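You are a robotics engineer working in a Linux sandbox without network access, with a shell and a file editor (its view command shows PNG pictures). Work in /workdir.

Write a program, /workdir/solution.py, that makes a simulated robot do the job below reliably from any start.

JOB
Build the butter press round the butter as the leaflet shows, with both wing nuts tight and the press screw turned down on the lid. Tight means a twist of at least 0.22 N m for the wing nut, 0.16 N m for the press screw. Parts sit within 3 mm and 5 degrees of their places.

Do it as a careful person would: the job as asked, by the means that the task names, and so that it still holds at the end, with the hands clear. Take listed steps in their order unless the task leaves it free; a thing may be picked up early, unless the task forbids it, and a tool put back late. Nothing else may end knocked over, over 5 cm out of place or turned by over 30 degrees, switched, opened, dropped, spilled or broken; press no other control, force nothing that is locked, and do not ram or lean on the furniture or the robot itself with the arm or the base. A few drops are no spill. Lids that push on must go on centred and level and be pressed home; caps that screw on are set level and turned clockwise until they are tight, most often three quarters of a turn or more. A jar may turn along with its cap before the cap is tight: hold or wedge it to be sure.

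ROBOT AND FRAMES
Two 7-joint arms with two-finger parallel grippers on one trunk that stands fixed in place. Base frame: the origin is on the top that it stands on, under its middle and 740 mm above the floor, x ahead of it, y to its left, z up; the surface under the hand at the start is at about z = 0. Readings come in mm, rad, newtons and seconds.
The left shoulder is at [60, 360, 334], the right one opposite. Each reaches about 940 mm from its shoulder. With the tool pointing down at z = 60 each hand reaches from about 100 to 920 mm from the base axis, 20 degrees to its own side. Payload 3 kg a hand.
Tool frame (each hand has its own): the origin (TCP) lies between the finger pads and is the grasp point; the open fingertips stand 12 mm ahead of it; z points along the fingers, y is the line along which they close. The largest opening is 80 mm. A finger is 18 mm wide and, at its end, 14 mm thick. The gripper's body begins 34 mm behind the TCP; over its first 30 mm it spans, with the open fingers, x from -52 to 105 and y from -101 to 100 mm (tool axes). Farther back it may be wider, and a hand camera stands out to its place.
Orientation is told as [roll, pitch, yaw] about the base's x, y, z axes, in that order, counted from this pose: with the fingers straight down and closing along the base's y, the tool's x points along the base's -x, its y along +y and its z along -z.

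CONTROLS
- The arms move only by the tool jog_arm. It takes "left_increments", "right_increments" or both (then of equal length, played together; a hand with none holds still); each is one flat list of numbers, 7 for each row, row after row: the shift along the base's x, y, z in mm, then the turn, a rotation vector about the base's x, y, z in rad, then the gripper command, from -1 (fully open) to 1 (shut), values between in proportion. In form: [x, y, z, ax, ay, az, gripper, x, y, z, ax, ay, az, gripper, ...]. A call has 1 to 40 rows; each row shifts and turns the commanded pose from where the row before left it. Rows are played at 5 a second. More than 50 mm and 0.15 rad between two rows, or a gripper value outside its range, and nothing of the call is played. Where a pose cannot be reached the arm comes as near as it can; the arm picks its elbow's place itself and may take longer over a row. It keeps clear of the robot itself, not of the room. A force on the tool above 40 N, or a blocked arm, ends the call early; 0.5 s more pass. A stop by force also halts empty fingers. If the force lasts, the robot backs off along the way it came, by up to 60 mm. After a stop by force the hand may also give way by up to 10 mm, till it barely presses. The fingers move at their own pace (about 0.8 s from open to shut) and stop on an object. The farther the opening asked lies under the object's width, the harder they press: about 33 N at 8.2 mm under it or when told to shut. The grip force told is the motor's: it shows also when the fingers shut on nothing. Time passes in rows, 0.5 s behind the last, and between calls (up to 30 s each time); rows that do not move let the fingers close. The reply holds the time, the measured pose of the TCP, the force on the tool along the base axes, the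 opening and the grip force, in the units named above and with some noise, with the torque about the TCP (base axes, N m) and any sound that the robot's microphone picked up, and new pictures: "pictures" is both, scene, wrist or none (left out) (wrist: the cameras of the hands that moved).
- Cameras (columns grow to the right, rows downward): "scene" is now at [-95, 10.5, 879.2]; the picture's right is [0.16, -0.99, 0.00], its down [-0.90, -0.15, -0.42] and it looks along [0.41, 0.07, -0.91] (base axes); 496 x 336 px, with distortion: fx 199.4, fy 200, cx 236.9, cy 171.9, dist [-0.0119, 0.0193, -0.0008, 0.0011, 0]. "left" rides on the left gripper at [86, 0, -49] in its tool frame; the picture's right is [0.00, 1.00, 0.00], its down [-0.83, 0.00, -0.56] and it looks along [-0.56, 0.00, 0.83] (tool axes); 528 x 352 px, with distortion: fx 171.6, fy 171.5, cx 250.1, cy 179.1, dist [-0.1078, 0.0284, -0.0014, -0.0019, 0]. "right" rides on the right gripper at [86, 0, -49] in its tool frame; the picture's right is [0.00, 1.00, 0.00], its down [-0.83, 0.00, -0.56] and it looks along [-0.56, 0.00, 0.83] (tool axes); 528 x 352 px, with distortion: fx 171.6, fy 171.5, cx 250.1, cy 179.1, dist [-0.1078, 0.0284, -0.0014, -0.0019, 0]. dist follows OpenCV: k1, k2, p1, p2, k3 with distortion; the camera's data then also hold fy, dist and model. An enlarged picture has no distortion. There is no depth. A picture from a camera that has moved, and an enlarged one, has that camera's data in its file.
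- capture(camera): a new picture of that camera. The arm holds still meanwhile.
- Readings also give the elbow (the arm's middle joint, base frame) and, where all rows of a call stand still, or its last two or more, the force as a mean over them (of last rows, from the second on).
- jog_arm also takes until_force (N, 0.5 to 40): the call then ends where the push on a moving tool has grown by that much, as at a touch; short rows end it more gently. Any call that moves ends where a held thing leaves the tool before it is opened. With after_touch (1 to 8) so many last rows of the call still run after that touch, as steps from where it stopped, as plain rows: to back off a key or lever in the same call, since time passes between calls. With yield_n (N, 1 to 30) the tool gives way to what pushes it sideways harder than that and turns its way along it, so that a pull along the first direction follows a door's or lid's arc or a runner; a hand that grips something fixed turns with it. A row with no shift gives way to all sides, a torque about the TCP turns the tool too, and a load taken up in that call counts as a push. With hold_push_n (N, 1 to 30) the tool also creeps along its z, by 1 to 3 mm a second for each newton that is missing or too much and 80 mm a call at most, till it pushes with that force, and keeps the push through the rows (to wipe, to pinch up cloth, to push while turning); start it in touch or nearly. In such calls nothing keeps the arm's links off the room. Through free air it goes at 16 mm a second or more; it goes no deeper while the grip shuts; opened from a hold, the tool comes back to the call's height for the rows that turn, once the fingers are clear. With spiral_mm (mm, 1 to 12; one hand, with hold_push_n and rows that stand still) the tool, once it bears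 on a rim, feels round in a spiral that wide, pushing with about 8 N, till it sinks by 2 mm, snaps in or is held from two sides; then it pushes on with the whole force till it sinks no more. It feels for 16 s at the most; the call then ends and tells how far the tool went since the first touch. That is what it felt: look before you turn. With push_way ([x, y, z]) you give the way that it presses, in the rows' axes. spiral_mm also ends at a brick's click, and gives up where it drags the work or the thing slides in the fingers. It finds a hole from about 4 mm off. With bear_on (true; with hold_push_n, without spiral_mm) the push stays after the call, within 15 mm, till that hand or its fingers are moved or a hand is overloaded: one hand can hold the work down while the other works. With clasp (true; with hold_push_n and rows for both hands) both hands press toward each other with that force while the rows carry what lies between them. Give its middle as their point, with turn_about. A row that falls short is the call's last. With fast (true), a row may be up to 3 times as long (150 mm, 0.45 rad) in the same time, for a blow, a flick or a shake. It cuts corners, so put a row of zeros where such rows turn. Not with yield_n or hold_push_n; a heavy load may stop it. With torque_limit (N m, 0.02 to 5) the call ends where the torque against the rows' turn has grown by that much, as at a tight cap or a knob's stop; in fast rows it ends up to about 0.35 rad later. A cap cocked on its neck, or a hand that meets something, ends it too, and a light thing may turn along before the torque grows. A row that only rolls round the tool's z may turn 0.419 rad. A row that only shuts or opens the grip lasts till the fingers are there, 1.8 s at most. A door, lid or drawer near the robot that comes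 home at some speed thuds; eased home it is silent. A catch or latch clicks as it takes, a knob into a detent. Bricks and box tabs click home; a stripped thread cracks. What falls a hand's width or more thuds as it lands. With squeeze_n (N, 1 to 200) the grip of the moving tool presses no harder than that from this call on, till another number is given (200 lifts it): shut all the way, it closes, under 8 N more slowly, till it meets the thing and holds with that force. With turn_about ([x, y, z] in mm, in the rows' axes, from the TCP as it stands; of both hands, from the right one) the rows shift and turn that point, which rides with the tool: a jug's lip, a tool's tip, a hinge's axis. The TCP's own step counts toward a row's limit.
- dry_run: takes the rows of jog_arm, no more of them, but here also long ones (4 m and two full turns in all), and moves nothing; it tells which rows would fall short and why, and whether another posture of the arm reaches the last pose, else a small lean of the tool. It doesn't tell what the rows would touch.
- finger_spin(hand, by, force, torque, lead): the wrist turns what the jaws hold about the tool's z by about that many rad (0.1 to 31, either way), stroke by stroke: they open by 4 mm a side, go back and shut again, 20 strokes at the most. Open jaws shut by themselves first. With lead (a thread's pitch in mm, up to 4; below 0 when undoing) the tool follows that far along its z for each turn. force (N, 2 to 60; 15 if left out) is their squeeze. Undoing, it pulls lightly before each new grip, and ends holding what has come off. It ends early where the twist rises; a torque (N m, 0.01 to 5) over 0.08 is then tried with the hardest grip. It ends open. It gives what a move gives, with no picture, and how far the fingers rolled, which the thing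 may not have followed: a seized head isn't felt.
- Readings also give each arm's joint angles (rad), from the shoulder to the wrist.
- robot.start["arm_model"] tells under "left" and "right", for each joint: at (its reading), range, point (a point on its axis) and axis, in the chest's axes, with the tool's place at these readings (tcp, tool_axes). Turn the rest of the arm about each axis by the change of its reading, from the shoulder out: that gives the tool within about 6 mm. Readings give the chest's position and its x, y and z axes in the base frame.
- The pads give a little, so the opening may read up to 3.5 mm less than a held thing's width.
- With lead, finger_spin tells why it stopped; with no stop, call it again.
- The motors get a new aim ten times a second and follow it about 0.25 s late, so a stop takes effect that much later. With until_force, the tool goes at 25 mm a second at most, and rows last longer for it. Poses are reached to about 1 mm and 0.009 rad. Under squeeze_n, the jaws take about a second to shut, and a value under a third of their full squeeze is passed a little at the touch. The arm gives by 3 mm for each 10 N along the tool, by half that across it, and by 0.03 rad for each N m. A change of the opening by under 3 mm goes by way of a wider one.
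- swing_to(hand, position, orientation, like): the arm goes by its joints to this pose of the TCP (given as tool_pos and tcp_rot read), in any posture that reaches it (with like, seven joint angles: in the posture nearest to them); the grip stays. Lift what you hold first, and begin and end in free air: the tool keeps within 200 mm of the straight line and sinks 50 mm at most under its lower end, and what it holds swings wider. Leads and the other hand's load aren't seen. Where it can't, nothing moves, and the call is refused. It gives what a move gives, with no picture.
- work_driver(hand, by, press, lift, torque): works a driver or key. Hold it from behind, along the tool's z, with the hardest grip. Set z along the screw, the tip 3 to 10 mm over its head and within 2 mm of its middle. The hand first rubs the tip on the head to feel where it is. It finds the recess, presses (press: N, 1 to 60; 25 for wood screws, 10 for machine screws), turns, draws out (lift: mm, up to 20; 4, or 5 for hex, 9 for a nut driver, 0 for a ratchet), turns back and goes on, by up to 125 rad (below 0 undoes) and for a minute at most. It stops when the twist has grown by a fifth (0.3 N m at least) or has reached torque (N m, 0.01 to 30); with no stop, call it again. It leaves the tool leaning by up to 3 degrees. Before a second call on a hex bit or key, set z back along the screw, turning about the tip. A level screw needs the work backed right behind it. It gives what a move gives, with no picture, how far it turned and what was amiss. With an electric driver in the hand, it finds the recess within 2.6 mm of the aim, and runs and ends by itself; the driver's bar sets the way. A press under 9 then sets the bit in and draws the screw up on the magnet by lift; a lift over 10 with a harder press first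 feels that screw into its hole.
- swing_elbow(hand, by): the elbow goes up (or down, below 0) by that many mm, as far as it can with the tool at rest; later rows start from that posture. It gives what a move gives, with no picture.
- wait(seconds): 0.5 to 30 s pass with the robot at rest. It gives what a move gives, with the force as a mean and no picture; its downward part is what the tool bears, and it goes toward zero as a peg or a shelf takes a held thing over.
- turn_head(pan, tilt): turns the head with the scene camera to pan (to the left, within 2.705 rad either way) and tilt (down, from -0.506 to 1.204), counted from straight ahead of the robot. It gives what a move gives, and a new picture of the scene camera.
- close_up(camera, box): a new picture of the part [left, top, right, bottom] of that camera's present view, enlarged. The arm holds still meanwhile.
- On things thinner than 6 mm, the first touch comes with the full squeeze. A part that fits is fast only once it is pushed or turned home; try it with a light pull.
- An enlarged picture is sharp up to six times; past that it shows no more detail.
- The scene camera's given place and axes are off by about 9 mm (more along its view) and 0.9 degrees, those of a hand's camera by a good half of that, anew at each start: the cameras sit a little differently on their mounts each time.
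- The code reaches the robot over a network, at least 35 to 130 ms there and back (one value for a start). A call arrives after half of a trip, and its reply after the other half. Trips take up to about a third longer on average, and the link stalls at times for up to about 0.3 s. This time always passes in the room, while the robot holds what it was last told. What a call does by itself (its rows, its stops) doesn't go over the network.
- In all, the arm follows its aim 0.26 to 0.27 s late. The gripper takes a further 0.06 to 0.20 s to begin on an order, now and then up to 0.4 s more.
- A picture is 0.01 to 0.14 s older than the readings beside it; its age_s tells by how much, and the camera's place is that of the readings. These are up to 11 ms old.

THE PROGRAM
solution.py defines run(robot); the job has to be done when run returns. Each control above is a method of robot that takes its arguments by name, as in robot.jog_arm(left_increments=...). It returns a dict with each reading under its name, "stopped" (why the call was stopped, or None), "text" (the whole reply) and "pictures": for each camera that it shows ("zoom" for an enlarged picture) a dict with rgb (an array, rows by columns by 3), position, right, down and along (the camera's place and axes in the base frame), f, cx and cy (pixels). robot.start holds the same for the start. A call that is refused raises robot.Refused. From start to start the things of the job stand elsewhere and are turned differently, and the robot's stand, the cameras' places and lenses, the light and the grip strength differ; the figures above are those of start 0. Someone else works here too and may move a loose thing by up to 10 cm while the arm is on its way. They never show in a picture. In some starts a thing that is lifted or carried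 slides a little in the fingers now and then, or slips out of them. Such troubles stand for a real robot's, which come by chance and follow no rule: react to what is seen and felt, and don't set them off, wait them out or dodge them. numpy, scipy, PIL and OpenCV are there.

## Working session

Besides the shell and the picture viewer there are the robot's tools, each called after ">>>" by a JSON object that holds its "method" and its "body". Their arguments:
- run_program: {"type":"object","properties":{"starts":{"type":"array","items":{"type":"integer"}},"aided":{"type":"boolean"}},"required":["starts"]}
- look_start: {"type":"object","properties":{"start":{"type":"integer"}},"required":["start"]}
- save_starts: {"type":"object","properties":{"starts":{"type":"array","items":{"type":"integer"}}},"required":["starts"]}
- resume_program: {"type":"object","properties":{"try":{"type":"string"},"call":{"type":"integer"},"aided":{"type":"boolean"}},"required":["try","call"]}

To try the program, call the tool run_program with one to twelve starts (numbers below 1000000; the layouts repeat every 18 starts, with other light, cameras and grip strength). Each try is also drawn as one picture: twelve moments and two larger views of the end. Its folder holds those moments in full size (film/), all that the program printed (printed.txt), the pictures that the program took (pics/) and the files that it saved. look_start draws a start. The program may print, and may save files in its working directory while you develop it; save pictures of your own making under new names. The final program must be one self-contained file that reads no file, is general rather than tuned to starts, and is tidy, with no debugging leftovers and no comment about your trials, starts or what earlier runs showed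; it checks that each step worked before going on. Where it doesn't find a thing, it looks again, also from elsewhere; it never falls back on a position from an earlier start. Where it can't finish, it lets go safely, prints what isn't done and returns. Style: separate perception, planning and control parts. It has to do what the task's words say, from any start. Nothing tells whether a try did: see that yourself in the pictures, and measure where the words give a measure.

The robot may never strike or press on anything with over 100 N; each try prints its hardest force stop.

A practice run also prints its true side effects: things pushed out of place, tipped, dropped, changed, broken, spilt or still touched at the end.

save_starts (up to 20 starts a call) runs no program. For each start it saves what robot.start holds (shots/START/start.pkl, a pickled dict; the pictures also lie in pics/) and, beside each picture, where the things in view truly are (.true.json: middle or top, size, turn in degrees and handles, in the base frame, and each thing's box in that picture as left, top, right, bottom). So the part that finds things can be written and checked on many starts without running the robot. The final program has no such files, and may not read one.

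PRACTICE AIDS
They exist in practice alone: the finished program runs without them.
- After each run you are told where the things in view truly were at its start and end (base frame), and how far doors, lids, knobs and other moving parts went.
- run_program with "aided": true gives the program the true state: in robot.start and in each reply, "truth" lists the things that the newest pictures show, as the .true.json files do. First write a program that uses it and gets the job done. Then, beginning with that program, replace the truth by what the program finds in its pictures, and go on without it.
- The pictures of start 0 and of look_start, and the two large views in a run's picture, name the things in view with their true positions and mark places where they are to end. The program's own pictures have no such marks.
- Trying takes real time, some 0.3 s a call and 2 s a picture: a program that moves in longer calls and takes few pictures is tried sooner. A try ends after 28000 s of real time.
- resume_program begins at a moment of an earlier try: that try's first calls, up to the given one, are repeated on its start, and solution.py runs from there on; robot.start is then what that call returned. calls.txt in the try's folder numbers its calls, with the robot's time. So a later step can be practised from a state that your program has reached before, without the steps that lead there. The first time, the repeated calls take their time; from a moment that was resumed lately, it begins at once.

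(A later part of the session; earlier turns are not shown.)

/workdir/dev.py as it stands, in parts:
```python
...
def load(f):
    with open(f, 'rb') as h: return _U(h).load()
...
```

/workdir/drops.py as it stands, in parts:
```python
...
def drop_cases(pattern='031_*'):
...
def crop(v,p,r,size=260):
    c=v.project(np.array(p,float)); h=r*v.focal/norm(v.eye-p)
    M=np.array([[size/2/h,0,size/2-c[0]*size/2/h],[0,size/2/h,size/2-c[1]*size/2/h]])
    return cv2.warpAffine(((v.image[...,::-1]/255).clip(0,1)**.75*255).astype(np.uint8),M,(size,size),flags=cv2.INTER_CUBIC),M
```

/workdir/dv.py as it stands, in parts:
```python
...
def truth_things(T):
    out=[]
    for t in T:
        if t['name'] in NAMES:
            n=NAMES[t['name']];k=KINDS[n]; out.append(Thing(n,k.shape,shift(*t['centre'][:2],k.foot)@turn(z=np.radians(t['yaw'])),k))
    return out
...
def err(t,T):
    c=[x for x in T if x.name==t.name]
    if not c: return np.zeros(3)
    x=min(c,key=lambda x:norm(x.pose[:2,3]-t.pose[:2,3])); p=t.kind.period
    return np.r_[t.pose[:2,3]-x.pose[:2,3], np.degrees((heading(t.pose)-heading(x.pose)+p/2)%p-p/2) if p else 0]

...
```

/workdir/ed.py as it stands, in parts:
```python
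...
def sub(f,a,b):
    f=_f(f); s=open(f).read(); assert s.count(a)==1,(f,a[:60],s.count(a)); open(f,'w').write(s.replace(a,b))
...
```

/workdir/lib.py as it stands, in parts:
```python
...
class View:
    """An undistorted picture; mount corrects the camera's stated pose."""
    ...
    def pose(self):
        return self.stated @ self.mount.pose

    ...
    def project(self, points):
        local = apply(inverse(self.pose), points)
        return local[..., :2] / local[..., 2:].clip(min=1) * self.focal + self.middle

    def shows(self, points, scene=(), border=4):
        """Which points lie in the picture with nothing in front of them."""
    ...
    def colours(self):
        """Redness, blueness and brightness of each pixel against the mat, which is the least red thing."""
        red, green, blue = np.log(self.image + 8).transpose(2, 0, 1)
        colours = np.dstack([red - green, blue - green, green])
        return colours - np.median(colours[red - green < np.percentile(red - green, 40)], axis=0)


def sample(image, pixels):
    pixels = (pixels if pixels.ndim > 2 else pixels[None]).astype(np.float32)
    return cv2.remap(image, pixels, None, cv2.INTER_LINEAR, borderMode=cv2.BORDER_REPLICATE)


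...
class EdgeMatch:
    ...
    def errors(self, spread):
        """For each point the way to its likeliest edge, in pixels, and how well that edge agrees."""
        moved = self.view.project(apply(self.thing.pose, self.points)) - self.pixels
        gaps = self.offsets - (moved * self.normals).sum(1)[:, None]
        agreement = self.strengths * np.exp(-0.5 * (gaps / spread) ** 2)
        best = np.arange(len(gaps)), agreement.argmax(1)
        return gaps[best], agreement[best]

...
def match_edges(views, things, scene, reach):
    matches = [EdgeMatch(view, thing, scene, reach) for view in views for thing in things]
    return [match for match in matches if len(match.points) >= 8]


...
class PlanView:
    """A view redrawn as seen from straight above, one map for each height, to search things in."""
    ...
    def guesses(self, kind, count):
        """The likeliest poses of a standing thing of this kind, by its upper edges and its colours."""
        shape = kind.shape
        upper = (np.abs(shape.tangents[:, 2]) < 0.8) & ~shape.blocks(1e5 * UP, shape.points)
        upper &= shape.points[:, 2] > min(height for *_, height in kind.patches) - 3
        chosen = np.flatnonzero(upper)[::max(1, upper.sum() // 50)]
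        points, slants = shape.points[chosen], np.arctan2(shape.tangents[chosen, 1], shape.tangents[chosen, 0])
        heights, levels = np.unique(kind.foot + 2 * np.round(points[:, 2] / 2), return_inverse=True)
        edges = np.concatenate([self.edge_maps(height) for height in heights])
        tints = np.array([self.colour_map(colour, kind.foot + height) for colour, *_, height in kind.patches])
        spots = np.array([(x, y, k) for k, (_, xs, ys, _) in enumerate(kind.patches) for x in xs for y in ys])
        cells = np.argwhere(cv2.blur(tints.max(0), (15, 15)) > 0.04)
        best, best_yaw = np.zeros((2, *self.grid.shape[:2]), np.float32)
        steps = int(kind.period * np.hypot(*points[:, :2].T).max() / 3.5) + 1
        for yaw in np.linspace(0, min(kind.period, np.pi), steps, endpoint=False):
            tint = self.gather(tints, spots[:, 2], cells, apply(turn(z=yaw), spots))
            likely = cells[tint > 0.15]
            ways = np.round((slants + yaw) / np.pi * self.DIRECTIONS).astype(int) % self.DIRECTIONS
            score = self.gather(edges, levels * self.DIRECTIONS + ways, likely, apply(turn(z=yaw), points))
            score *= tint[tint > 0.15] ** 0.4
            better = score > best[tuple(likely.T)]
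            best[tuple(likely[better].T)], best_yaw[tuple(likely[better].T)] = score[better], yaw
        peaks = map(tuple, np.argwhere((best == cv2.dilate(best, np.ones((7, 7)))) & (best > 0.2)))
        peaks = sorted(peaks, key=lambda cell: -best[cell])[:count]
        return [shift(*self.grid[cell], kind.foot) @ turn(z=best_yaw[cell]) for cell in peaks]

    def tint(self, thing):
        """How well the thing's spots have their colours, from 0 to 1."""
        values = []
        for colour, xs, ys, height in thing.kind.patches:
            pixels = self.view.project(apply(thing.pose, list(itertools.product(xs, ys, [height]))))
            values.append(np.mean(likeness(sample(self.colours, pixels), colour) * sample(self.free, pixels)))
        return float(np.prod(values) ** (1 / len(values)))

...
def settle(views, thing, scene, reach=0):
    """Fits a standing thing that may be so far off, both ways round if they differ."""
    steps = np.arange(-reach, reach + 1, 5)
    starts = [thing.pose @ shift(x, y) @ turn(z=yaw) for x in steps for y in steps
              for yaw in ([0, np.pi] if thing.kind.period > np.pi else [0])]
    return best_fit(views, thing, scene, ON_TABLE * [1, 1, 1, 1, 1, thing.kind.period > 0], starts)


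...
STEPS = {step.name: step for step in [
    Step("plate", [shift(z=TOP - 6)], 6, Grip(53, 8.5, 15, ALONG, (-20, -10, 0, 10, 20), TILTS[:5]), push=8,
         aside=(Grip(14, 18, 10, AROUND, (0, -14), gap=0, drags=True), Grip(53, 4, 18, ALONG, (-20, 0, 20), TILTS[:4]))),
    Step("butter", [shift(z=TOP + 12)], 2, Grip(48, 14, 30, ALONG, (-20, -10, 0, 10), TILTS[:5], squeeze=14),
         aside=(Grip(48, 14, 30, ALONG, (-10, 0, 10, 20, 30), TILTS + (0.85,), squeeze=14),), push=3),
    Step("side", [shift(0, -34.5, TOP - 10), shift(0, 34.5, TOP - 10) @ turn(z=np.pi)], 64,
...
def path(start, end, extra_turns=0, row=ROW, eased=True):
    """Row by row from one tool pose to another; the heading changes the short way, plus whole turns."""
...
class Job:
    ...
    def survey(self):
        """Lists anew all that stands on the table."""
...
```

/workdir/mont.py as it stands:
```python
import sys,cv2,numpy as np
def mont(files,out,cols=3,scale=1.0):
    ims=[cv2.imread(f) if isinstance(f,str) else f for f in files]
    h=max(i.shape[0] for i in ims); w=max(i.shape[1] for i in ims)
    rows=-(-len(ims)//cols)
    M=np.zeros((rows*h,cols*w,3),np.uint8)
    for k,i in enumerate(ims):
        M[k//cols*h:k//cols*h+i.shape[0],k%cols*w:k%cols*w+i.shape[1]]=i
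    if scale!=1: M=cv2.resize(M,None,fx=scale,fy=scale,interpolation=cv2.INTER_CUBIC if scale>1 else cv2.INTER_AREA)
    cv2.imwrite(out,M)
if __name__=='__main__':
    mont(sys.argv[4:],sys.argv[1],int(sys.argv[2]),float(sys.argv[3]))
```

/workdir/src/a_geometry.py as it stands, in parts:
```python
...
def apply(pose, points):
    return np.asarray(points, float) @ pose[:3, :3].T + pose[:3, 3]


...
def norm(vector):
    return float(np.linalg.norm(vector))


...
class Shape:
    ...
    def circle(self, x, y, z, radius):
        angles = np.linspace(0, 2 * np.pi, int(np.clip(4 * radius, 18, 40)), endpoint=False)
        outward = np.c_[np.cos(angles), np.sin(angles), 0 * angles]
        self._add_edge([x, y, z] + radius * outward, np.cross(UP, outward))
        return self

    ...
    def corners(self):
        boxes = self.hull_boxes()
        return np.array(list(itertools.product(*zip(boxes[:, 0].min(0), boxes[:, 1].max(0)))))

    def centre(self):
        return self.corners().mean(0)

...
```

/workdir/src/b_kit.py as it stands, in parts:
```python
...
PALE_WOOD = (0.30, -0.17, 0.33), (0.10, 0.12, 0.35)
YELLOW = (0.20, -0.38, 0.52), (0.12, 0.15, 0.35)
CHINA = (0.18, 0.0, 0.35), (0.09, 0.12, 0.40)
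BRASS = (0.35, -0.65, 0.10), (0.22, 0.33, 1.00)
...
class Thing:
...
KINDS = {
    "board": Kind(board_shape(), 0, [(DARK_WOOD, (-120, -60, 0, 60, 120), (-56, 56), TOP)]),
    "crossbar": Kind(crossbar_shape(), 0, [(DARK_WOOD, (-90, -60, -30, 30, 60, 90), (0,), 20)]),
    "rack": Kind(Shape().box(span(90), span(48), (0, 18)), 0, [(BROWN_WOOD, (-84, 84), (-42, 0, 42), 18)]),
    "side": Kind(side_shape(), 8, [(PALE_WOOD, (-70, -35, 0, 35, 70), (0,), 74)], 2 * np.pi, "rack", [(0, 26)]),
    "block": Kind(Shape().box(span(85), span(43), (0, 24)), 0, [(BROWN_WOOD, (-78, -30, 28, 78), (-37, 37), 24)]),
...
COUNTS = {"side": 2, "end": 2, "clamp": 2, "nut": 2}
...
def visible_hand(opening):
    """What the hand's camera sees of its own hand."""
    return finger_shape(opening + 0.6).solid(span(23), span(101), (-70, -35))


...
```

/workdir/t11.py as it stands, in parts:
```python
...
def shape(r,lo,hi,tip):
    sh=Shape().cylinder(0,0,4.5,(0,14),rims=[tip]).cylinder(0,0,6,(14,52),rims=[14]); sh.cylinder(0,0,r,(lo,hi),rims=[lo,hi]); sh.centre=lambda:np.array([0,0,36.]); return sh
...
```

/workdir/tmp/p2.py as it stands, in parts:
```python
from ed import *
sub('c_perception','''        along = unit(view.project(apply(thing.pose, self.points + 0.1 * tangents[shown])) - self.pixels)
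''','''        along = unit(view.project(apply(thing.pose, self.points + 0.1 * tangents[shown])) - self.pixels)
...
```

```bash
cd /workdir; cat dev.py build.py x10.py drops.py dv.py; cat tmp/loc.py; ls; cat allplan t2.py scenes.py
```

```text
import pickle, time, traceback, os, copy
RESUME = None
_log, _views, _state = [], [], dict(calls=0, clock=0, truth=None, job=None)
NAMES={'press board':'board','pattern plate':'plate','butter block':'butter','long mould side':'side','short mould end':'end','brass clamp':'clamp','pressing lid':'lid','crossbar':'crossbar','wing nut':'nut','press screw':'screw','grooved block':'rack','holding block':'block'}
def _fmt(a):
    if isinstance(a, Thing):
        s = f"<{a.name} {_fmt(a.pose[:3,3])} {np.degrees(heading(a.pose)):.1f}"
        c = [t for t in _state['truth'] or [] if NAMES.get(t['name']) == a.name]
        if c:
            t = min(c, key=lambda t: norm(np.array(t['centre']) - a.centre()))
            s += f" err {_fmt(a.centre() - t['centre'])} {(np.degrees(heading(a.pose)) - t['yaw'] + 90) % 180 - 90:.1f} t{t['tilt']}"
        return s + ">"
    if isinstance(a, View): return f"v{a.number}"
    if isinstance(a, np.ndarray) and a.shape == (6,): return _fmt(a[:3]) + '(' + ' '.join('%.0f' % (1000 * v) for v in a[3:]) + ')'
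    if isinstance(a, (list, tuple, np.ndarray)): return '[' + ' '.join(_fmt(v) for v in a) + ']'
    if isinstance(a, (float, np.floating)): return ('%.2f' if abs(a) < 3 else '%.1f') % a
    return str(a)
def note(*a):
    _out.write(f"{_state['calls']:4d} {_state['clock']:6.1f} " + ' '.join(_fmt(x) for x in a) + '\n'); _out.flush()
    for v in a:
        if isinstance(v, View) and _state['job'] and _state['job'].press:
            _views.append((a[0], v.number, [copy.copy(t) for t in _state['job'].scene], [copy.copy(t) for t in a if isinstance(t, Thing)], v.mount.pose.copy()))
_shots = {}
_look = Hand.look
def _logged_look(self, points):
    v = _look(self, points); v.number = _state['calls']
    _shots[v.number] = dict(pic=_state['pic'], hand=self.side, pose=self.pose, width=self.width, mount=self.mount.pose, truth=_state['truth'])
    return v
Hand.look = _logged_look
class Proxy:
    def __init__(s, robot): s._r, s.start, s.Refused = robot, robot.start, robot.Refused
    def __getattr__(s, name):
        if name.startswith('_'): raise AttributeError(name)
        def call(**k):
            _state['calls'] += 1
            r = getattr(s._r, name)(**k)
            _state['clock'] = r.get('clock', _state['clock'])
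            for line in r.get('text', '').splitlines():
                if any(w in line.lower() for w in ('sound', 'heard', 'thud', 'click', 'crack', 'slid', 'gave way')): note('TEXT', name, line[:250])
            if r.get('pictures'):
                _state['pic'] = list(r['pictures'].values())[0]
                if r.get('truth'): _state['truth'] = r['truth']
            return r
        return call
def checkpoint(job):
    robots = [h.robot for h in job.hands]
    for h in job.hands: h.robot = None; h.arm.descents = {}; h.reply = None
    _dump((job, _state['calls']), f"state{_state['calls']}.pkl")
    for h, r in zip(job.hands, robots): h.robot = r
    note('CHECKPOINT')
_CLASSES = {c.__name__: c for c in (Job, Hand, Arm, Thing, Shape, Kind, Route, Plan, Grip, Step)}
class _P(pickle.Pickler):
    def persistent_id(s, o): return o.__name__ if isinstance(o, type) and _CLASSES.get(o.__name__) is o else None
    def reducer_override(s, o):
        if _CLASSES.get(type(o).__name__) is type(o): return object.__new__, (type(o),), o.__dict__
        return NotImplemented
class _U(pickle.Unpickler):
    def persistent_load(s, n): return _CLASSES[n]
def _dump(o, f):
    with open(f, 'wb') as h: _P(h).dump(o)
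def load(f):
    with open(f, 'rb') as h: return _U(h).load()
def run(robot):
    global _out
    _out = open('log.txt', 'w'); robot = Proxy(robot); t0 = time.time()
    if RESUME:
        job, _state['calls'] = load(RESUME)
        for h in job.hands: h.robot = robot
        for n, seats in job.open_seats.items(): seats[:] = [min(STEPS[n].seats, key=lambda x: norm((x - o)[:3, 3])) for o in seats]
        for t in job.things:
            if t.kind: t.kind = KINDS[t.name]; t.shape = t.kind.shape
    else: job = Job(robot)
    _state['job'] = job
    try: job.work()
    except Exception as e:
        note('FAILED', traceback.format_exc()); print('FAILED', repr(e))
    note('END', time.time() - t0, time.process_time())
    _dump((_shots, _views), 'views.pkl')
import glob,sys,re
def text(files): return ''.join(open(f).read() for f in files)
src=text(sorted(glob.glob('/workdir/src/[a-y]_*.py')))
dev=open('/workdir/dev.py').read()
open('/workdir/lib.py','w').write(src+dev+'\ndef note(*a): pass\n')
if len(sys.argv)>1:
    if sys.argv[1]=='final': out=''.join(l for l in src.splitlines(True) if not l.rstrip().endswith('# DEBUG'))
    else:
        out=src+dev
        if len(sys.argv)>2 and sys.argv[2]!='-': out=out.replace('RESUME = None','RESUME = %r'%('/workdir/runs/'+sys.argv[2]))
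        out+=text(sys.argv[3:])
    open('/workdir/solution.py','w').write(out)

def _inspect(self, point, radius):
    hand = self.left if point[1] > 40 else self.right
    self.take_turn(hand)
    views, eyes = [], []
    cands = [camera_over(point, 430, 0, 0.596, hand.camera)] + [camera_over(point, 460, hand.sign * yaw, 0.03, hand.camera) for yaw in (1.2, -1.2, 0, 2.2, -2.2, 0.6, -0.6)]
    for pose in cands:
        eye = (pose @ hand.camera)[:3, 3]
        if len(views) < 3 and all(norm(eye - e) > 200 for e in eyes) and hand.arm.leeway(pose, 0) > 0 and hand.arm.posture(pose).room > 0 and hand.swing(pose):
            hand.set_opening(80)
            views.append(hand.look([point + [a, b, c] for a in span(radius) for b in span(radius) for c in (-10, 30)])); eyes.append(eye)
    return views
def _work(self):
    rng = np.random.default_rng()
    self.persist(self.calibrate); self.survey()
    order = ['plate', 'side', 'side', 'end', 'end', 'clamp', 'clamp', 'lid', 'nut', 'nut', 'screw', 'crossbar', 'butter']
    for name in order:
        step = STEPS[name]
        try:
            plan = self.get_ready(plan_fittings(step, self.parts(step), self.goals(step), self.hands, self.scene, FAIR))
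            if not plan: note('noplan', name); continue
            hand = plan.hand
            self.pick(plan)
            way = path(hand.aim, plan.crossing[0]) + plan.crossing[1:]
            k = int(rng.uniform(0.15, 0.7) * len(way))
            rows = np.reshape(hand.increments(way[:k + 3])[f'{hand.side}_increments'], (-1, 7))[:40]
            rows[k:, 6] = 1 - min(plan.grip.width + 8, 80) / 40
            hand.read(hand.robot.jog_arm(**{f'{hand.side}_increments': rows.ravel().tolist()})); hand.lose_count()
            hand.opening = min(plan.grip.width + 8, 80); plan.held = None; at = hand.pose[:3, 3].copy()
            hand.robot.wait(seconds=2)
            self.things.remove(plan.part)
            v0 = self.overview(hand, float(np.clip(at[0], 280, 400)), float(np.clip(at[1], -300, 400)))
            known = [t.centre() for t in self.things if t.name in (name, name + '!')]
            c = [t for t in _state['truth'] if NAMES.get(t['name']) == name and all(norm(np.array(t['centre']) - x) > 12 for x in known)]
            if not c: note('lost', name, at); continue
            t = c[0]; p = np.array(t['centre'])
            self.things.append(Thing(name + '!', Shape().solid(*[span(s / 2) for s in t['size']]), shift(*p) @ turn(z=np.radians(t['yaw']))))
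            views = _inspect(self, p + np.r_[rng.normal(0, 10, 2), 0], max(t['size']) / 2 + 45)
            note('DROP', name, at, plan.part.pose[:3, 3], t['centre'], t['size'], t['yaw'], t['tilt'], v0, *views)
        except Trouble as e:
            note('TROUBLE', name, str(e)); self.back_off()
Job.work = _work
from dv import *
import glob,re
def drop_cases(pattern='031_*'):
    out=[]
    for d in sorted(glob.glob('/workdir/runs/'+pattern)):
        shots,recs=load(d+'/views.pkl')
        for l in open(d+'/log.txt'):
            if ' DROP ' in l:
                name=l.split()[3]; br=[np.array(x.split(),float) for x in re.findall(r'\[([^\]]*)\]',l)]
                rest=l.rsplit(']',1)[1].split(); nums=[int(x[1:]) for x in rest[2:]]
                rec=[r for r in recs if r[0]=='DROP' and r[1]==nums[0]][0]
                views=[View(shots[n]['pic'],Thing('m',None,shots[n]['mount']),[Thing('f',visible_hand(shots[n]['width']),shots[n]['pose'])]) for n in nums]
                scene=rec[2][:-1]
                for t in scene:
                    if t.kind: t.kind=KINDS[t.name]; t.shape=t.kind.shape
                out.append(dict(id=d.split('start')[1]+':'+str(nums[0]),name=name,at=br[0],centre=br[2],yaw=float(rest[0]),tilt=float(rest[1]),views=views,scene=scene))
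    return out
def crop(v,p,r,size=260):
    c=v.project(np.array(p,float)); h=r*v.focal/norm(v.eye-p)
    M=np.array([[size/2/h,0,size/2-c[0]*size/2/h],[0,size/2/h,size/2-c[1]*size/2/h]])
    return cv2.warpAffine(((v.image[...,::-1]/255).clip(0,1)**.75*255).astype(np.uint8),M,(size,size),flags=cv2.INTER_CUBIC),M
from lib import *
import pickle,time
from mont import mont
NAMES={'press board':'board','pattern plate':'plate','butter block':'butter','long mould side':'side','short mould end':'end','brass clamp':'clamp','pressing lid':'lid','crossbar':'crossbar','wing nut':'nut','press screw':'screw','grooved block':'rack','holding block':'block'}
def pose_of(p):
    T=shift(*p[0]); T[:3,:3]=p[1]; return T
def view_of(s,mounts,w=80):
    return View(s['pic'],mounts[s['hand']],[Thing('f',finger_shape(w),pose_of(s['pose']))])
def truth_things(T):
    out=[]
    for t in T:
        if t['name'] in NAMES:
            n=NAMES[t['name']];k=KINDS[n]; out.append(Thing(n,k.shape,shift(*t['centre'][:2],k.foot)@turn(z=np.radians(t['yaw'])),k))
    return out
def draw(view,things,scene=None,s=2):
    im=np.ascontiguousarray(cv2.resize(view.image[...,::-1].clip(0,255).astype(np.uint8),None,fx=s,fy=s,interpolation=cv2.INTER_CUBIC))
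    for m in match_edges([view],things,things if scene is None else scene,0):
        g,a=m.errors(1.3*m.blur)
        for u,b in zip(m.pixels,a): cv2.circle(im,tuple(int(v) for v in ((u+.5)*s-.5)*16),16,(0,255,0) if b>.4 else (0,0,255),-1,cv2.LINE_AA,4)
    return im
def err(t,T):
    c=[x for x in T if x.name==t.name]
    if not c: return np.zeros(3)
    x=min(c,key=lambda x:norm(x.pose[:2,3]-t.pose[:2,3])); p=t.kind.period
    return np.r_[t.pose[:2,3]-x.pose[:2,3], np.degrees((heading(t.pose)-heading(x.pose)+p/2)%p-p/2) if p else 0]

def state(path):
    job,n=load('/workdir/runs/'+path)
    for h in job.hands: h.arm.neighbour=h.arm.points[0]*[1,-1,1]
    for t in job.things:
        if t.kind: t.kind=KINDS[t.name]; t.shape=t.kind.shape
    return job
from drops import *
import sys
def cover(view, things, margin):
    mask=np.zeros(view.image.shape[:2],np.float32)
    for thing in things:
        for low, high in thing.shape.hull_boxes():
            corners = apply(thing.pose, list(itertools.product(*zip(low - margin, high + margin))))
            cv2.fillConvexPoly(mask, cv2.convexHull(view.project(corners).clip(-1e4,1e4).round().astype(np.int32)), 1)
    return mask
def palette(kind,colours): return np.max([likeness(colours,c) for c,*_ in kind.patches],axis=0)
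ims=[]
for c in drop_cases():
    if c['id'] in sys.argv[1:]:
        k=KINDS[c['name']]; v=c['views'][2]; col=v.colours(); own=palette(k,col); other=np.full(own.shape,0.08,np.float32)
        for t in c['scene']:
            kk=KINDS.get(t.name.rstrip('!'))
            if kk: other=np.maximum(other,cover(v,[t],0)*palette(kk,col))
        p=own/(own+other)
        ims.append(np.vstack([v.image[...,::-1].astype(np.uint8),cv2.cvtColor((p*255).astype(np.uint8),cv2.COLOR_GRAY2BGR)]))
        ims[-1]=cv2.resize(ims[-1],(360,480),interpolation=cv2.INTER_AREA)
cv2.imwrite('tmp/a.png',np.vstack([np.hstack(ims[i:i+5]) for i in range(0,len(ims),5)]))
allplan
ba1.py
ba2.py
ba3.py
ba4.py
build.py
dev.py
dev_reach.py
drops.py
dv.py
e1.py
e2.py
e3.py
e4.py
ed.py
kin.py
lg
lib.py
mont.py
pics
py
runs
scenes.py
shots
solution.py
src
start0
t1.py
t10.py
t11.py
t12.py
t13.py
t14.py
t15.py
t16.py
t17.py
t18.py
t2.py
t3.py
t4.py
t5.py
t6.py
t7.py
t8.py
t9.py
tmp
vis0.py
vv.py
x1.py
x10.py
x2.py
x3.py
x4.py
x5.py
x6.py
x7.py
x8.py
x9.py
xlib.py
#!/bin/bash
cd /workdir; python build.py; export OMP_NUM_THREADS=1
a=("$@"); [ $# = 0 ] && a=($(seq 0 17)); h=$(( (${#a[@]}+1)/2 ))
(timeout 570 python t2.py ${a[@]:0:$h} > tmp/o1.txt 2>&1 & timeout 570 python t2.py ${a[@]:$h} > tmp/o2.txt 2>&1; wait); cat tmp/o1.txt tmp/o2.txt | sed 's/\. / /g; s/\.\]/]/g; s/\[ /[/g; s/ tilt0.00//; s/ sk0.00//; s/ off0//; s/ n[0-9]* / /; s/ w[0-9]* / /' | awk '/^start/{printf "\n%s:",$2;next}{printf " |%s",$0}' | sed 's/  */ /g'
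from scenes import *
import sys
np.set_printoptions(precision=0,suppress=True,linewidth=200)
def show(tag,p,t0):
    print(f'  {tag} {p.part.name} {p.part.pose[:2,3]}->{p.goal[:2,3]} {p.hand.side[0]} c{p.cost:.1f} off{np.hypot(*p.grasp[:2,3]):.0f} tilt{lean(p.grasp):.2f} w{p.grip.width} room{p.route.room:.2f} n{len(p.route.poses)} {time.time()-t0:.0f}s',flush=True)
for s in map(int,sys.argv[1:]):
    scene=scene_of(s); hands=hands_of(s); B=scene[0]; print('start',s); T0=time.time()
    for n,step in STEPS.items():
        if n=='butter':
            bs=STEPS['crossbar']; bar=[t for t in scene if t.name=='crossbar'][0]; goals=bs.goals(B,bs.seats); later=[Thing('mould',MOULD,B.pose)]
            for _ in range(3):
                t0=time.time()
                if next(plan_fittings(bs,[bar],goals,hands,scene+later,EASY),None): break
                p=next(plan_detours(bs,bar,goals,hands,scene,later),None) or (None if _ else next(plan_detours(bs,bar,goals,hands,scene),None))
                if not p: print('  NO PARK'); break
                show('drag' if p.grip.drags else 'CARRY',p,t0); bar.pose=p.goal
        seats=list(step.seats); tries=0
        while seats:
            t0=time.time(); parts=[t for t in scene if t.name==n]; goals=step.goals(B,seats)
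            p=next(plan_fittings(step,parts,goals,hands,scene,FAIR),None)
            if not p and tries<3:
                tries+=1
                q=next((q for x in parts for q in plan_detours(step,x,goals,hands,scene)),None)
                if q: show('drag' if q.grip.drags else 'CARRY',q,t0); q.part.pose=q.goal; continue
            p=p or next(plan_fittings(step,parts,goals,hands,scene,DESPERATE),None)
            if not p: print('  NONE',n,[t.pose[:2,3] for t in parts],int(time.time()-t0)); part,goal=parts[0],goals[0]
            else:
                part,goal=p.part,p.goal
                if p.cost>7 or time.time()-t0>8: show('fit',p,t0)
            scene.remove(part); B.shape=B.shape.joined(part.shape,inverse(B.pose)@goal)
            seats.pop(int(np.argmin([norm((B.pose@x-goal)[:3,3]) for x in seats])))
    print('  total',int(time.time()-T0))
from t3 import *
def scene_of(s):
    T=truth_scene(s); th=truth_things(T); N=lambda n:[t for t in th if t.name==n]
    for t in th:
        if t.name=='side': pass
    a,b=N('side'); mid=(a.pose[:3,3]+b.pose[:3,3])/2
    if not N('rack'): th.append(Thing('rack',KINDS['rack'].shape,shift(*mid[:2])@turn(z=heading(a.pose)),KINDS['rack']))
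    e=min(N('end'),key=lambda t:t.pose[1,3])
    if not N('block'): th.append(Thing('block',KINDS['block'].shape,shift(*e.pose[:2,3])@turn(z=heading(e.pose)),KINDS['block']))
    th.append(Thing('dish',DISH,N('butter')[0].pose))
    L=[t for t in T if t['name']=='leaflet'] or [dict(centre=[638,70],yaw=-90)]
    th.append(Thing('leaflet',Shape().solid((0,60),span(212),(0,300)),shift(*L[0]['centre'][:2])@turn(z=np.radians(L[0]['yaw']+90))@shift(-97.5)@turn(y=LEAFLET_LEAN)))
    old=pickle.load(open('/workdir/tmp/scene3.pkl','rb'))[0]
    th+=[t for t in old if not t.kind and t.name!='dish' and t.pose[1,3]<-430 and not(t.pose[0,3]<140 and t.pose[1,3]>-440)]
    th.sort(key=lambda t:t.name!='board')
    return th+[TRUNK,WALL]
class H:
    def __init__(s,side,st):
        s.side=side; s.arm=Arm(st['arm_model'][side],np.array(st['chest position'])); s.sign=1 if side=='left' else -1

def hands_of(s):
    st=pickle.load(open(f'/workdir/shots/{s}/start.pkl','rb')); return [H(h,st) for h in('left','right')]
```

```bash
cd /workdir; sed -i "s/'holding block':'block'}/'holding block':'block','butter dish':'dish'}/" dev.py dv.py
sed -i "s/th.append(Thing('dish',DISH,N('butter')\[0\].pose))/th+=[] if N('dish') else [Thing('dish',KINDS['dish'].shape,shift(z=-4)@N('butter')[0].pose,KINDS['dish'])]/" scenes.py
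python build.py
cat > reg.py <<'E'
# regression of the first survey on stored views
from dv import *
import glob,sys,os,lib
def mk(s): return View(s['pic'],Thing('m',None,s['mount']),[Thing('f',visible_hand(s['width']),s['pose'])])
def sets(pats=('025','027','030','031','03[2-9]','0[4-9]?')):
    for d in sorted(sum((glob.glob(f'/workdir/runs/{p}_*') for p in pats),[])):
        if os.path.exists(d+'/views.pkl'): yield d
def small(d):
    f=d+'/survey.pkl'
    if not os.path.exists(f):
        shots,_=load(d+'/views.pkl'); ks=sorted(shots)
        pickle.dump([shots[k] for k in ks[:9]] if len(ks)>=9 and ks[0]<12 and shots[ks[6]]['truth'] else None,open(f,'wb'))
    return pickle.load(open(f,'rb'))
if __name__=='__main__':
    part,of=int(sys.argv[1]),int(sys.argv[2])
    for i,d in enumerate(sets(sys.argv[3:]) if sys.argv[3:] else sets()):
        if i%of!=part: continue
        S=small(d)
        if not S: continue
        T=[]
        for s in S[6:9][::-1]:
            for t in truth_things(s['truth']):
                if all(u.name!=t.name or norm(u.pose[:2,3]-t.pose[:2,3])>5 for u in T): T.append(t)
        it=iter(S[6:9]); job=object.__new__(Job); job.left=job.right=None
        job.overview=lambda *a: mk(next(it)); job.things=[]; job.open_seats={n:list(s.seats) for n,s in STEPS.items()}
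        job.press=[t for t in T if t.name=='board'][0]; job.missing=[]
        low=[]
        def note(*a):
            if a[0]=='detect' and a[3] and (a[3][0]>(.3 if not a[2] else .45)) and a[3][0]<.6: low.append(f'{a[1]}{"*" if a[2] else ""}:{a[3][0]:.2f}')
        lib.note=note
        t0=time.process_time(); job.survey(); out=[]
        for n in list(KINDS)[1:]:
            f=[t for t in job.things if t.name==n]
            if len(f)!=COUNTS.get(n,1): out.append(f'MISSING {n}')
            for t in f:
                e=err(t,T)
                if norm(e[:2])>4 or abs(e[2])>6: out.append(f'{n} err {np.round(e)}')
        cl=[np.round(t.pose[:2,3]).astype(int).tolist() for t in job.things if t.name=='clutter' and -420<t.pose[1,3]<600 and t.pose[0,3]<600]
        print(os.path.basename(d),f'{time.process_time()-t0:.0f}s',*out,'| low',*low,'| cl',*cl,flush=True)
E
(./py reg.py 0 2 > tmp/o1.txt 2>&1 & ./py reg.py 1 2 > tmp/o2.txt 2>&1; wait); sort tmp/o1.txt tmp/o2.txt | cut -c1-200
```

```text
025_start100 15s MISSING dish nut err [ -0.  -0. -17.] | low screw:0.42 | cl [305, 440]
025_start101 14s | low crossbar*:0.56 screw:0.48 | cl
025_start102 15s MISSING dish | low screw:0.54 | cl [267, 470]
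025_start103 14s dish err [ 7.  1. -1.] butter err [ 6. -0. -1.] | low screw:0.51 dish*:0.53 butter:0.50 | cl
025_start104 13s MISSING dish | low screw:0.49 | cl [248, 405] [275, 442]
025_start105 13s | low screw:0.57 | cl [565, -122]
025_start106 14s | low screw:0.56 butter:0.55 | cl
025_start107 13s dish err [ 5. -3.  0.] | low | cl
025_start108 15s MISSING dish | low screw:0.57 butter*:0.58 | cl [238, 475]
025_start109 15s dish err [13.  2.  0.] butter err [13.  0. -2.] | low dish*:0.47 butter:0.36 | cl
025_start110 15s MISSING dish MISSING butter | low screw:0.44 | cl [247, 407] [241, 466]
025_start111 16s MISSING dish | low | cl [302, 457]
027_start109 13s dish err [13.  2.  0.] butter err [13.  0. -3.] | low dish*:0.46 butter:0.35 | cl
027_start112 15s dish err [ 7. -3. -0.] butter err [ 6. -1. -0.] | low screw:0.49 dish*:0.60 butter:0.45 clamp*:0.58 | cl
027_start113 14s dish err [ 6. -2. -0.] butter err [ 4. -2.  0.] | low rack*:0.58 dish*:0.57 butter:0.36 | cl
027_start114 14s dish err [ 6.  1. -1.] butter err [ 4. -1.  0.] | low dish*:0.54 butter:0.50 | cl
027_start115 15s dish err [ 5.  1. -3.] | low screw:0.57 dish*:0.58 | cl
027_start116 16s dish err [-19.  -6.  -1.] plate err [5. 0. 0.] | low screw:0.56 dish*:0.45 | cl [358, 455]
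027_start117 14s MISSING dish | low rack*:0.59 screw:0.49 | cl [271, 462]
027_start119 14s MISSING dish | low rack*:0.59 screw:0.43 | cl [272, 453]
027_start120 16s MISSING dish | low screw:0.52 butter*:0.50 | cl [265, 469]
027_start122 13s dish err [ 6. -1. -0.] | low | cl
027_start123 15s MISSING dish | low screw:0.58 | cl [321, 443]
027_start129 13s dish err [ 7.  2. -2.] butter err [5. 1. 0.] | low screw:0.58 dish*:0.47 butter:0.41 | cl
030_start110 14s MISSING dish | low screw:0.44 butter*:0.58 | cl [268, 461]
030_start114 14s dish err [ 6.  0. -1.] butter err [ 4. -1.  0.] | low dish*:0.53 butter:0.49 | cl
030_start119 14s MISSING dish | low rack*:0.59 screw:0.40 | cl [272, 454]
030_start120 15s MISSING dish | low screw:0.51 butter*:0.50 | cl [264, 469]
030_start122 13s dish err [ 6. -3.  0.] | low screw:0.60 | cl
030_start123 15s MISSING dish | low screw:0.56 | cl [320, 442]
030_start124 15s MISSING dish | low screw:0.35 butter*:0.56 | cl [246, 481]
030_start125 14s | low screw:0.51 butter:0.56 | cl [565, 269]
031_start1 14s | low | cl
031_start13 15s MISSING dish | low screw:0.50 | cl [311, 405] [563, -129] [298, 428]
031_start3 13s dish err [ 7.  2. -2.] butter err [6. 1. 0.] | low dish*:0.45 butter:0.43 | cl [565, -168]
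031_start5 14s MISSING dish | low screw:0.54 | cl [235, 398] [559, -128] [278, 439]
031_start8 15s MISSING dish | low screw:0.56 | cl [296, 396] [320, 440]
031_start9 14s MISSING dish | low rack*:0.59 screw:0.49 | cl [272, 462]
```

```bash
cd /workdir; cat > tmp/d1.py <<'E'
from reg import *
from drops import crop
ims=[]
for r in ['025_start100','025_start102','025_start104','025_start109','025_start110','027_start116','027_start120','030_start124','031_start13','031_start5']:
    S=small('/workdir/runs/'+r); s=S[8]; v=mk(s); T=truth_things(s['truth'])
    d=[t for t in T if t.name in('dish','butter')]
    im,M=crop(v,d[0].centre(),85,330)
    im2=im.copy()
    for m in match_edges([v],d,d,0):
        g,a=m.errors(1.3*m.blur)
        for u,b in zip(m.pixels,a): cv2.circle(im2,tuple(int(x) for x in (M@np.r_[u,1])*16),16,(0,255,0) if b>.4 else (0,0,255),-1,cv2.LINE_AA,4)
    ims.append(np.vstack([im,im2]))
    if r.endswith('100'): print([t for t in s['truth'] if 'butter' in t['name']])
cv2.imwrite('tmp/a.png',np.vstack([np.hstack(ims[i:i+5]) for i in range(0,len(ims),5)]))
E
./py tmp/d1.py
```

```text
[{'name': 'butter block', 'centre': [289.0, 459.0, 24.0], 'size': [92.0, 48.0, 40.0], 'yaw': -116.0, 'tilt': 0, 'foot_top_z': [4.0, 44.0]}, {'name': 'butter dish', 'centre': [289.0, 459.0, 5.0], 'size': [130.0, 90.0, 9.0], 'yaw': -116.0, 'tilt': 0, 'foot_top_z': [0.0, 9.0]}]
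```

View /workdir/tmp/a.png

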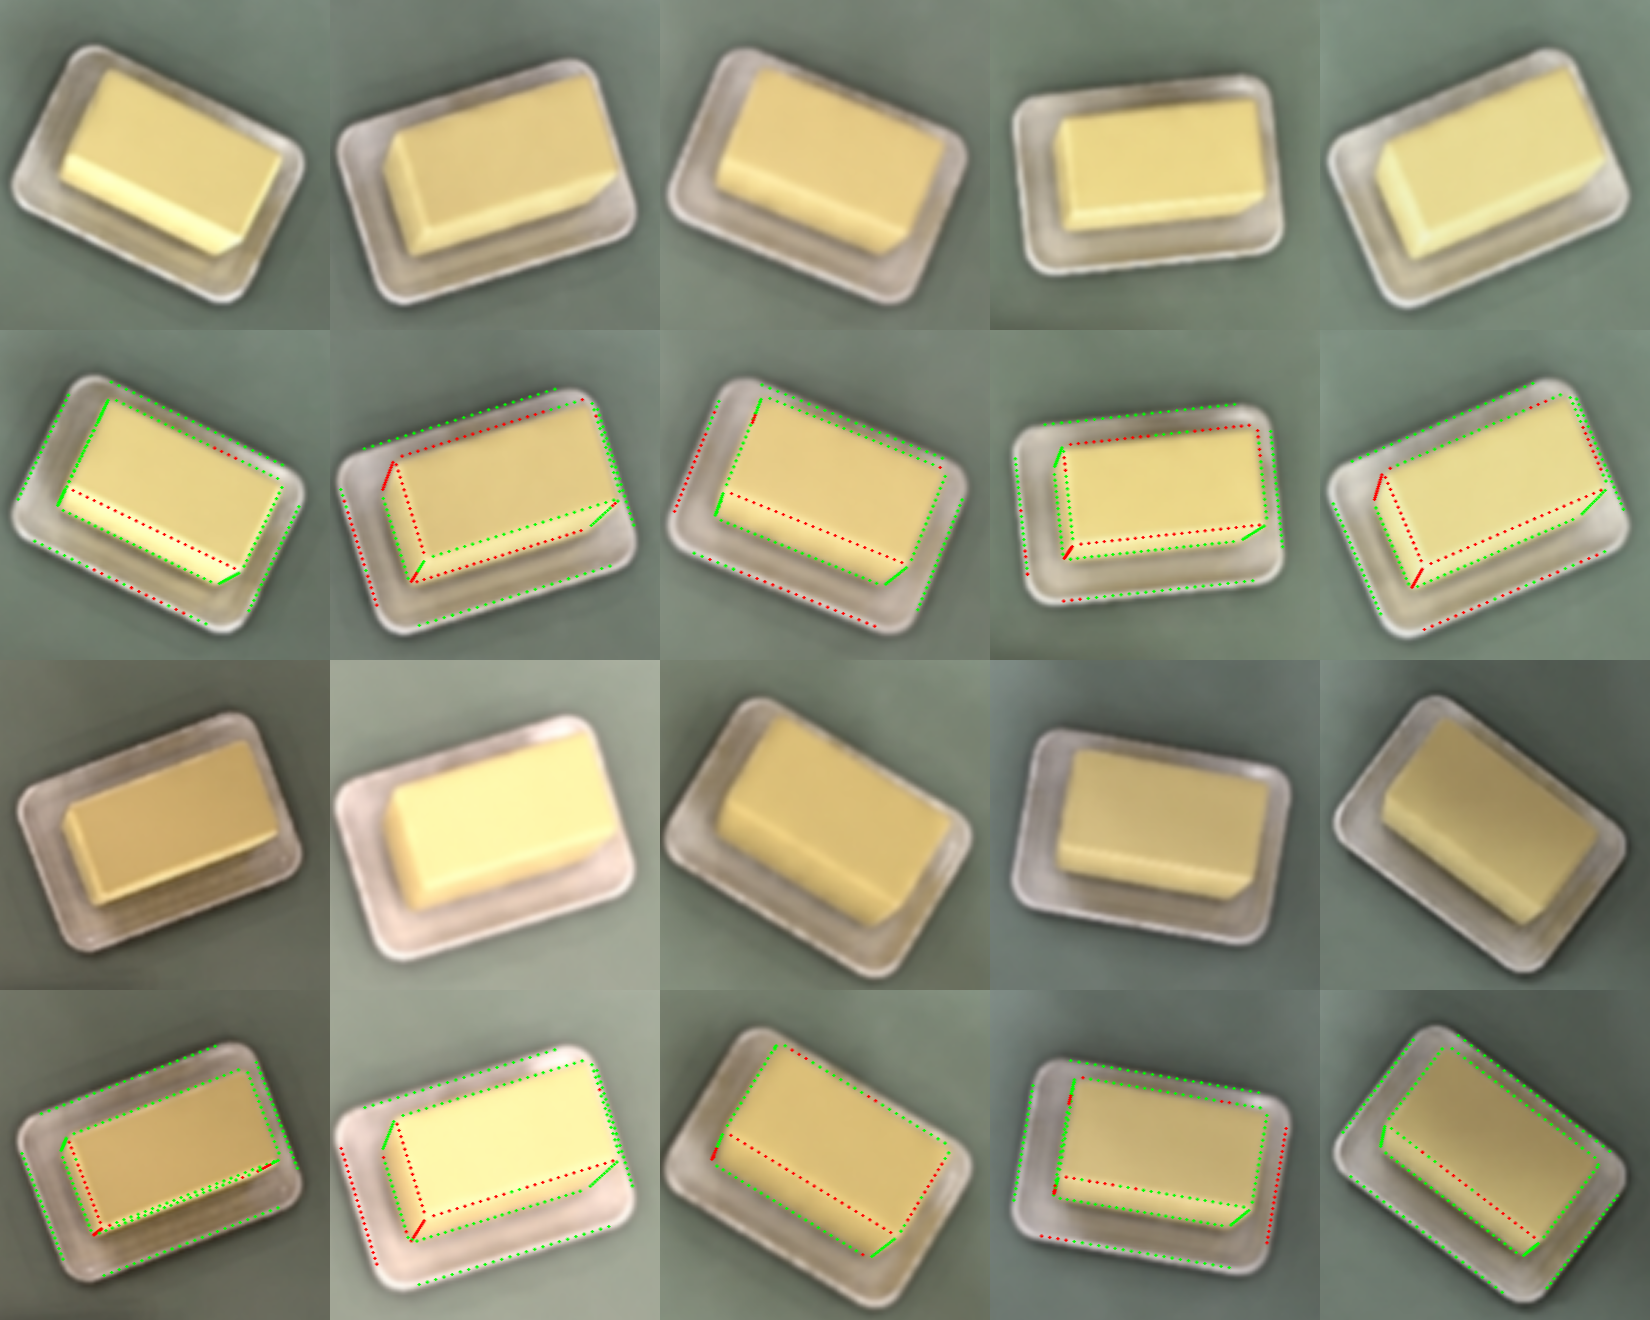

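```bash
cd /workdir; cat > tmp/d2.py <<'E'
from reg import *
np.set_printoptions(precision=2,suppress=True,linewidth=200)
A=[];B=[]
for d in list(sets())[::2]:
    S=small(d)
    if not S: continue
    s=S[8]; v=mk(s); T=truth_things(s['truth']); dish=[t for t in T if t.name=='dish'][0]; b=[t for t in T if t.name=='butter'][0]
    col=v.colours(); pts=apply(dish.pose,[(x,y,7) for x in (-58,58) for y in (-38,0,38)]+[(x,y,7) for x in (-30,0,30) for y in (-38,38)])
    ok=v.shows(pts,[b]); c=sample(col,v.project(pts))[0][ok]; A+=list(c)
    cb=sample(col,v.project(apply(b.pose,[(x,y,40) for x in (-38,0,38) for y in (-17,17)])))[0]; B+=list(cb)
    pl=PlanView(v); 
    gd=[norm(g[:2,3]-dish.pose[:2,3]) for g in pl.guesses(dish.kind,5)]; gb=[norm(g[:2,3]-b.pose[:2,3]) for g in pl.guesses(b.kind,5)]
    print(d[-12:],c.mean(0),cb.mean(0),'dish',np.round(gd),'%.2f %.2f'%(pl.tint(dish),settle([v],dish,T)),'butter',np.round(gb),'%.2f %.2f'%(pl.tint(b),settle([v],b,T)), np.round(err(b,truth_things(s['truth']))))
print(np.mean(A,0),np.std(A,0),np.mean(B,0),np.std(B,0))
E
./py tmp/d2.py
```

```text
025_start100 [ 0.22 -0.12  0.26] [ 0.26 -0.41  0.61] dish [ 14.  33.  27. 155.  28.] 0.71 0.74 butter [  1.  19. 296. 293.  27.] 0.83 0.67 [ 0. -0.  0.]
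025_start102 [ 0.2  -0.05  0.25] [ 0.25 -0.4   0.58] dish [14. 24. 31. 29. 30.] 0.71 0.80 butter [  2.  28.  27. 182.  24.] 0.90 0.67 [ 1.  1. -0.]
025_start104 [ 0.2  -0.02  0.21] [ 0.25 -0.4   0.51] dish [ 13.  92.  90. 390.  32.] 0.84 0.55 butter [  2.  12.  19. 187.  28.] 0.89 0.69 [-0. -1. -1.]Traceback (most recent call last):
  File "/workdir/tmp/d2.py", line 7, in <module>
    s=S[8]; v=mk(s); T=truth_things(s['truth']); dish=[t for t in T if t.name=='dish'][0]; b=[t for t in T if t.name=='butter'][0]
                                                      ~~~~~~~~~~~~~~~~~~~~~~~~~~~~~~~~^^^
IndexError: list index out of range
```

```bash
cd /workdir; cat ed.py; python - <<'E'
from ed import *
sub('c_perception',"""        cells = np.argwhere(cv2.blur(tints.max(0), (15, 15)) > 0.04)
""","""        window = max(int(np.ptp(shape.corners()[:, :2], axis=0).min() / self.CELL), 15)
        cells = np.argwhere(cv2.blur(tints.max(0), (window, window)) > 0.04)
""")
sub('b_kit',"CHINA = (0.18, 0.0, 0.35), (0.09, 0.12, 0.40)","CHINA = (0.19, -0.03, 0.25), (0.08, 0.12, 0.40)")
sub('b_kit',"YELLOW = (0.20, -0.38, 0.52)","YELLOW = (0.23, -0.39, 0.52)")
E
python build.py; (./py reg.py 0 2 > tmp/o1.txt 2>&1 & ./py reg.py 1 2 > tmp/o2.txt 2>&1; wait); sort tmp/o1.txt tmp/o2.txt | cut -c1-200 | sed 's/screw:0.[456][0-9]//' | grep -v '| low *| cl$'
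```

```text
def _f(f): return f if '/' in f else '/workdir/src/'+f+('' if f.endswith('.py') else '.py')
def sub(f,a,b):
    f=_f(f); s=open(f).read(); assert s.count(a)==1,(f,a[:60],s.count(a)); open(f,'w').write(s.replace(a,b))
def between(f,a,b,new):
    f=_f(f); s=open(f).read(); assert s.count(a)==1,(f,a[:60],s.count(a)); i=s.index(a); j=len(s) if b is None else s.index(b,i+1)
    open(f,'w').write(s[:i]+new+s[j:])
025_start101 13s | low crossbar*:0.56  | cl
025_start105 15s | low  | cl [565, -122]
025_start106 14s | low  butter:0.53 | cl
025_start108 12s | low  dish*:0.59 butter:0.58 | cl
025_start110 14s | low  butter:0.56 | cl
027_start112 14s | low  clamp*:0.58 | cl
027_start113 13s | low rack*:0.58 dish*:0.59 | cl
027_start117 13s | low rack*:0.59  | cl
027_start119 14s | low rack*:0.59  | cl
027_start120 13s | low  butter:0.46 | cl
030_start110 14s | low  butter:0.59 | cl
030_start119 13s | low rack*:0.59  | cl
030_start120 14s | low  butter:0.46 | cl
030_start124 13s | low screw:0.35 dish*:0.59 butter:0.57 | cl
030_start125 13s | low  butter:0.53 | cl [565, 269]
031_start13 14s | low  | cl [563, -129]
031_start3 13s | low | cl [565, -168]
031_start5 13s | low  | cl [559, -128]
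031_start9 13s | low rack*:0.59  | cl
```

```bash
cd /workdir; cat > tmp/d3.py <<'E'
from drops import *
np.set_printoptions(precision=2,suppress=True,linewidth=200)
C=drop_cases(); pickle_ok=True
import collections
print(collections.Counter(c['name'] for c in C))
for n in KINDS: 
    l=[(c['id'],int(c['tilt']),int(c['centre'][2])) for c in C if c['name']==n]
    if l: print(n,l)
# mat colour statistics
A=[]
for c in C[::4]:
    for v in c['views'][1:]:
        col=v.colours().reshape(-1,3); m=col[col[:,0]<0.08]; A.append(np.r_[m.mean(0),m.std(0),len(m)/len(col)])
print(np.mean(A,0),np.max(A,0),np.min(A,0))
E
./py tmp/d3.py
```

```text
Counter({'side': 12, 'end': 12, 'clamp': 11, 'nut': 9, 'plate': 6, 'lid': 6, 'screw': 6, 'butter': 5})
side [('1:85', 0, 45), ('1:109', 17, 50), ('13:81', 0, 55), ('13:104', 107, 18), ('3:83', 90, 7), ('3:115', 15, 45), ('5:78', 97, 28), ('5:102', 87, 28), ('8:82', 101, 30), ('8:107', 0, 45), ('9:83', 113, 21), ('9:106', 15, 45)]
end [('1:136', 0, 60), ('1:162', 0, 40), ('13:130', 0, 40), ('13:153', 90, 7), ('3:142', 0, 32), ('3:172', 180, 32), ('5:128', 77, 34), ('5:152', 90, 52), ('8:133', 47, 25), ('8:157', 74, 15), ('9:131', 0, 40), ('9:154', 0, 60)]
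screw [('1:328', 72, 15), ('13:319', 0, 60), ('3:277', 72, 15), ('5:299', 180, 36), ('8:283', 72, 15), ('9:316', 3, 44)]
butter [('1:355', 180, 20), ('13:346', 0, 20), ('3:304', 5, 27), ('8:313', 35, 46), ('9:342', 0, 20)]
lid [('1:248', 0, 17), ('13:232', 126, 20), ('3:222', 0, 17), ('5:238', 0, 17), ('8:227', 0, 17), ('9:226', 0, 17)]
plate [('1:57', 35, 34), ('13:54', 0, 9), ('3:55', 0, 9), ('5:54', 148, 22), ('8:55', 0, 9), ('9:54', 4, 35)]
clamp [('1:188', 90, 7), ('1:220', 125, 16), ('13:176', 90, 7), ('13:199', 180, 18), ('3:198', 90, 7), ('5:176', 0, 46), ('5:205', 0, 18), ('8:180', 90, 7), ('8:204', 0, 46), ('9:178', 0, 18), ('9:202', 0, 18)]
nut [('1:276', 0, 11), ('1:304', 0, 11), ('13:260', 0, 11), ('13:292', 0, 11), ('3:250', 0, 11), ('5:271', 0, 11), ('8:256', 0, 11), ('9:253', 0, 11), ('9:290', 90, 9)]
[ 0.01 -0.   -0.09  0.02  0.01  0.2   0.68] [0.02 0.   0.02 0.02 0.02 0.3  0.97] [-0.   -0.01 -0.19  0.01  0.01  0.1   0.32]
```

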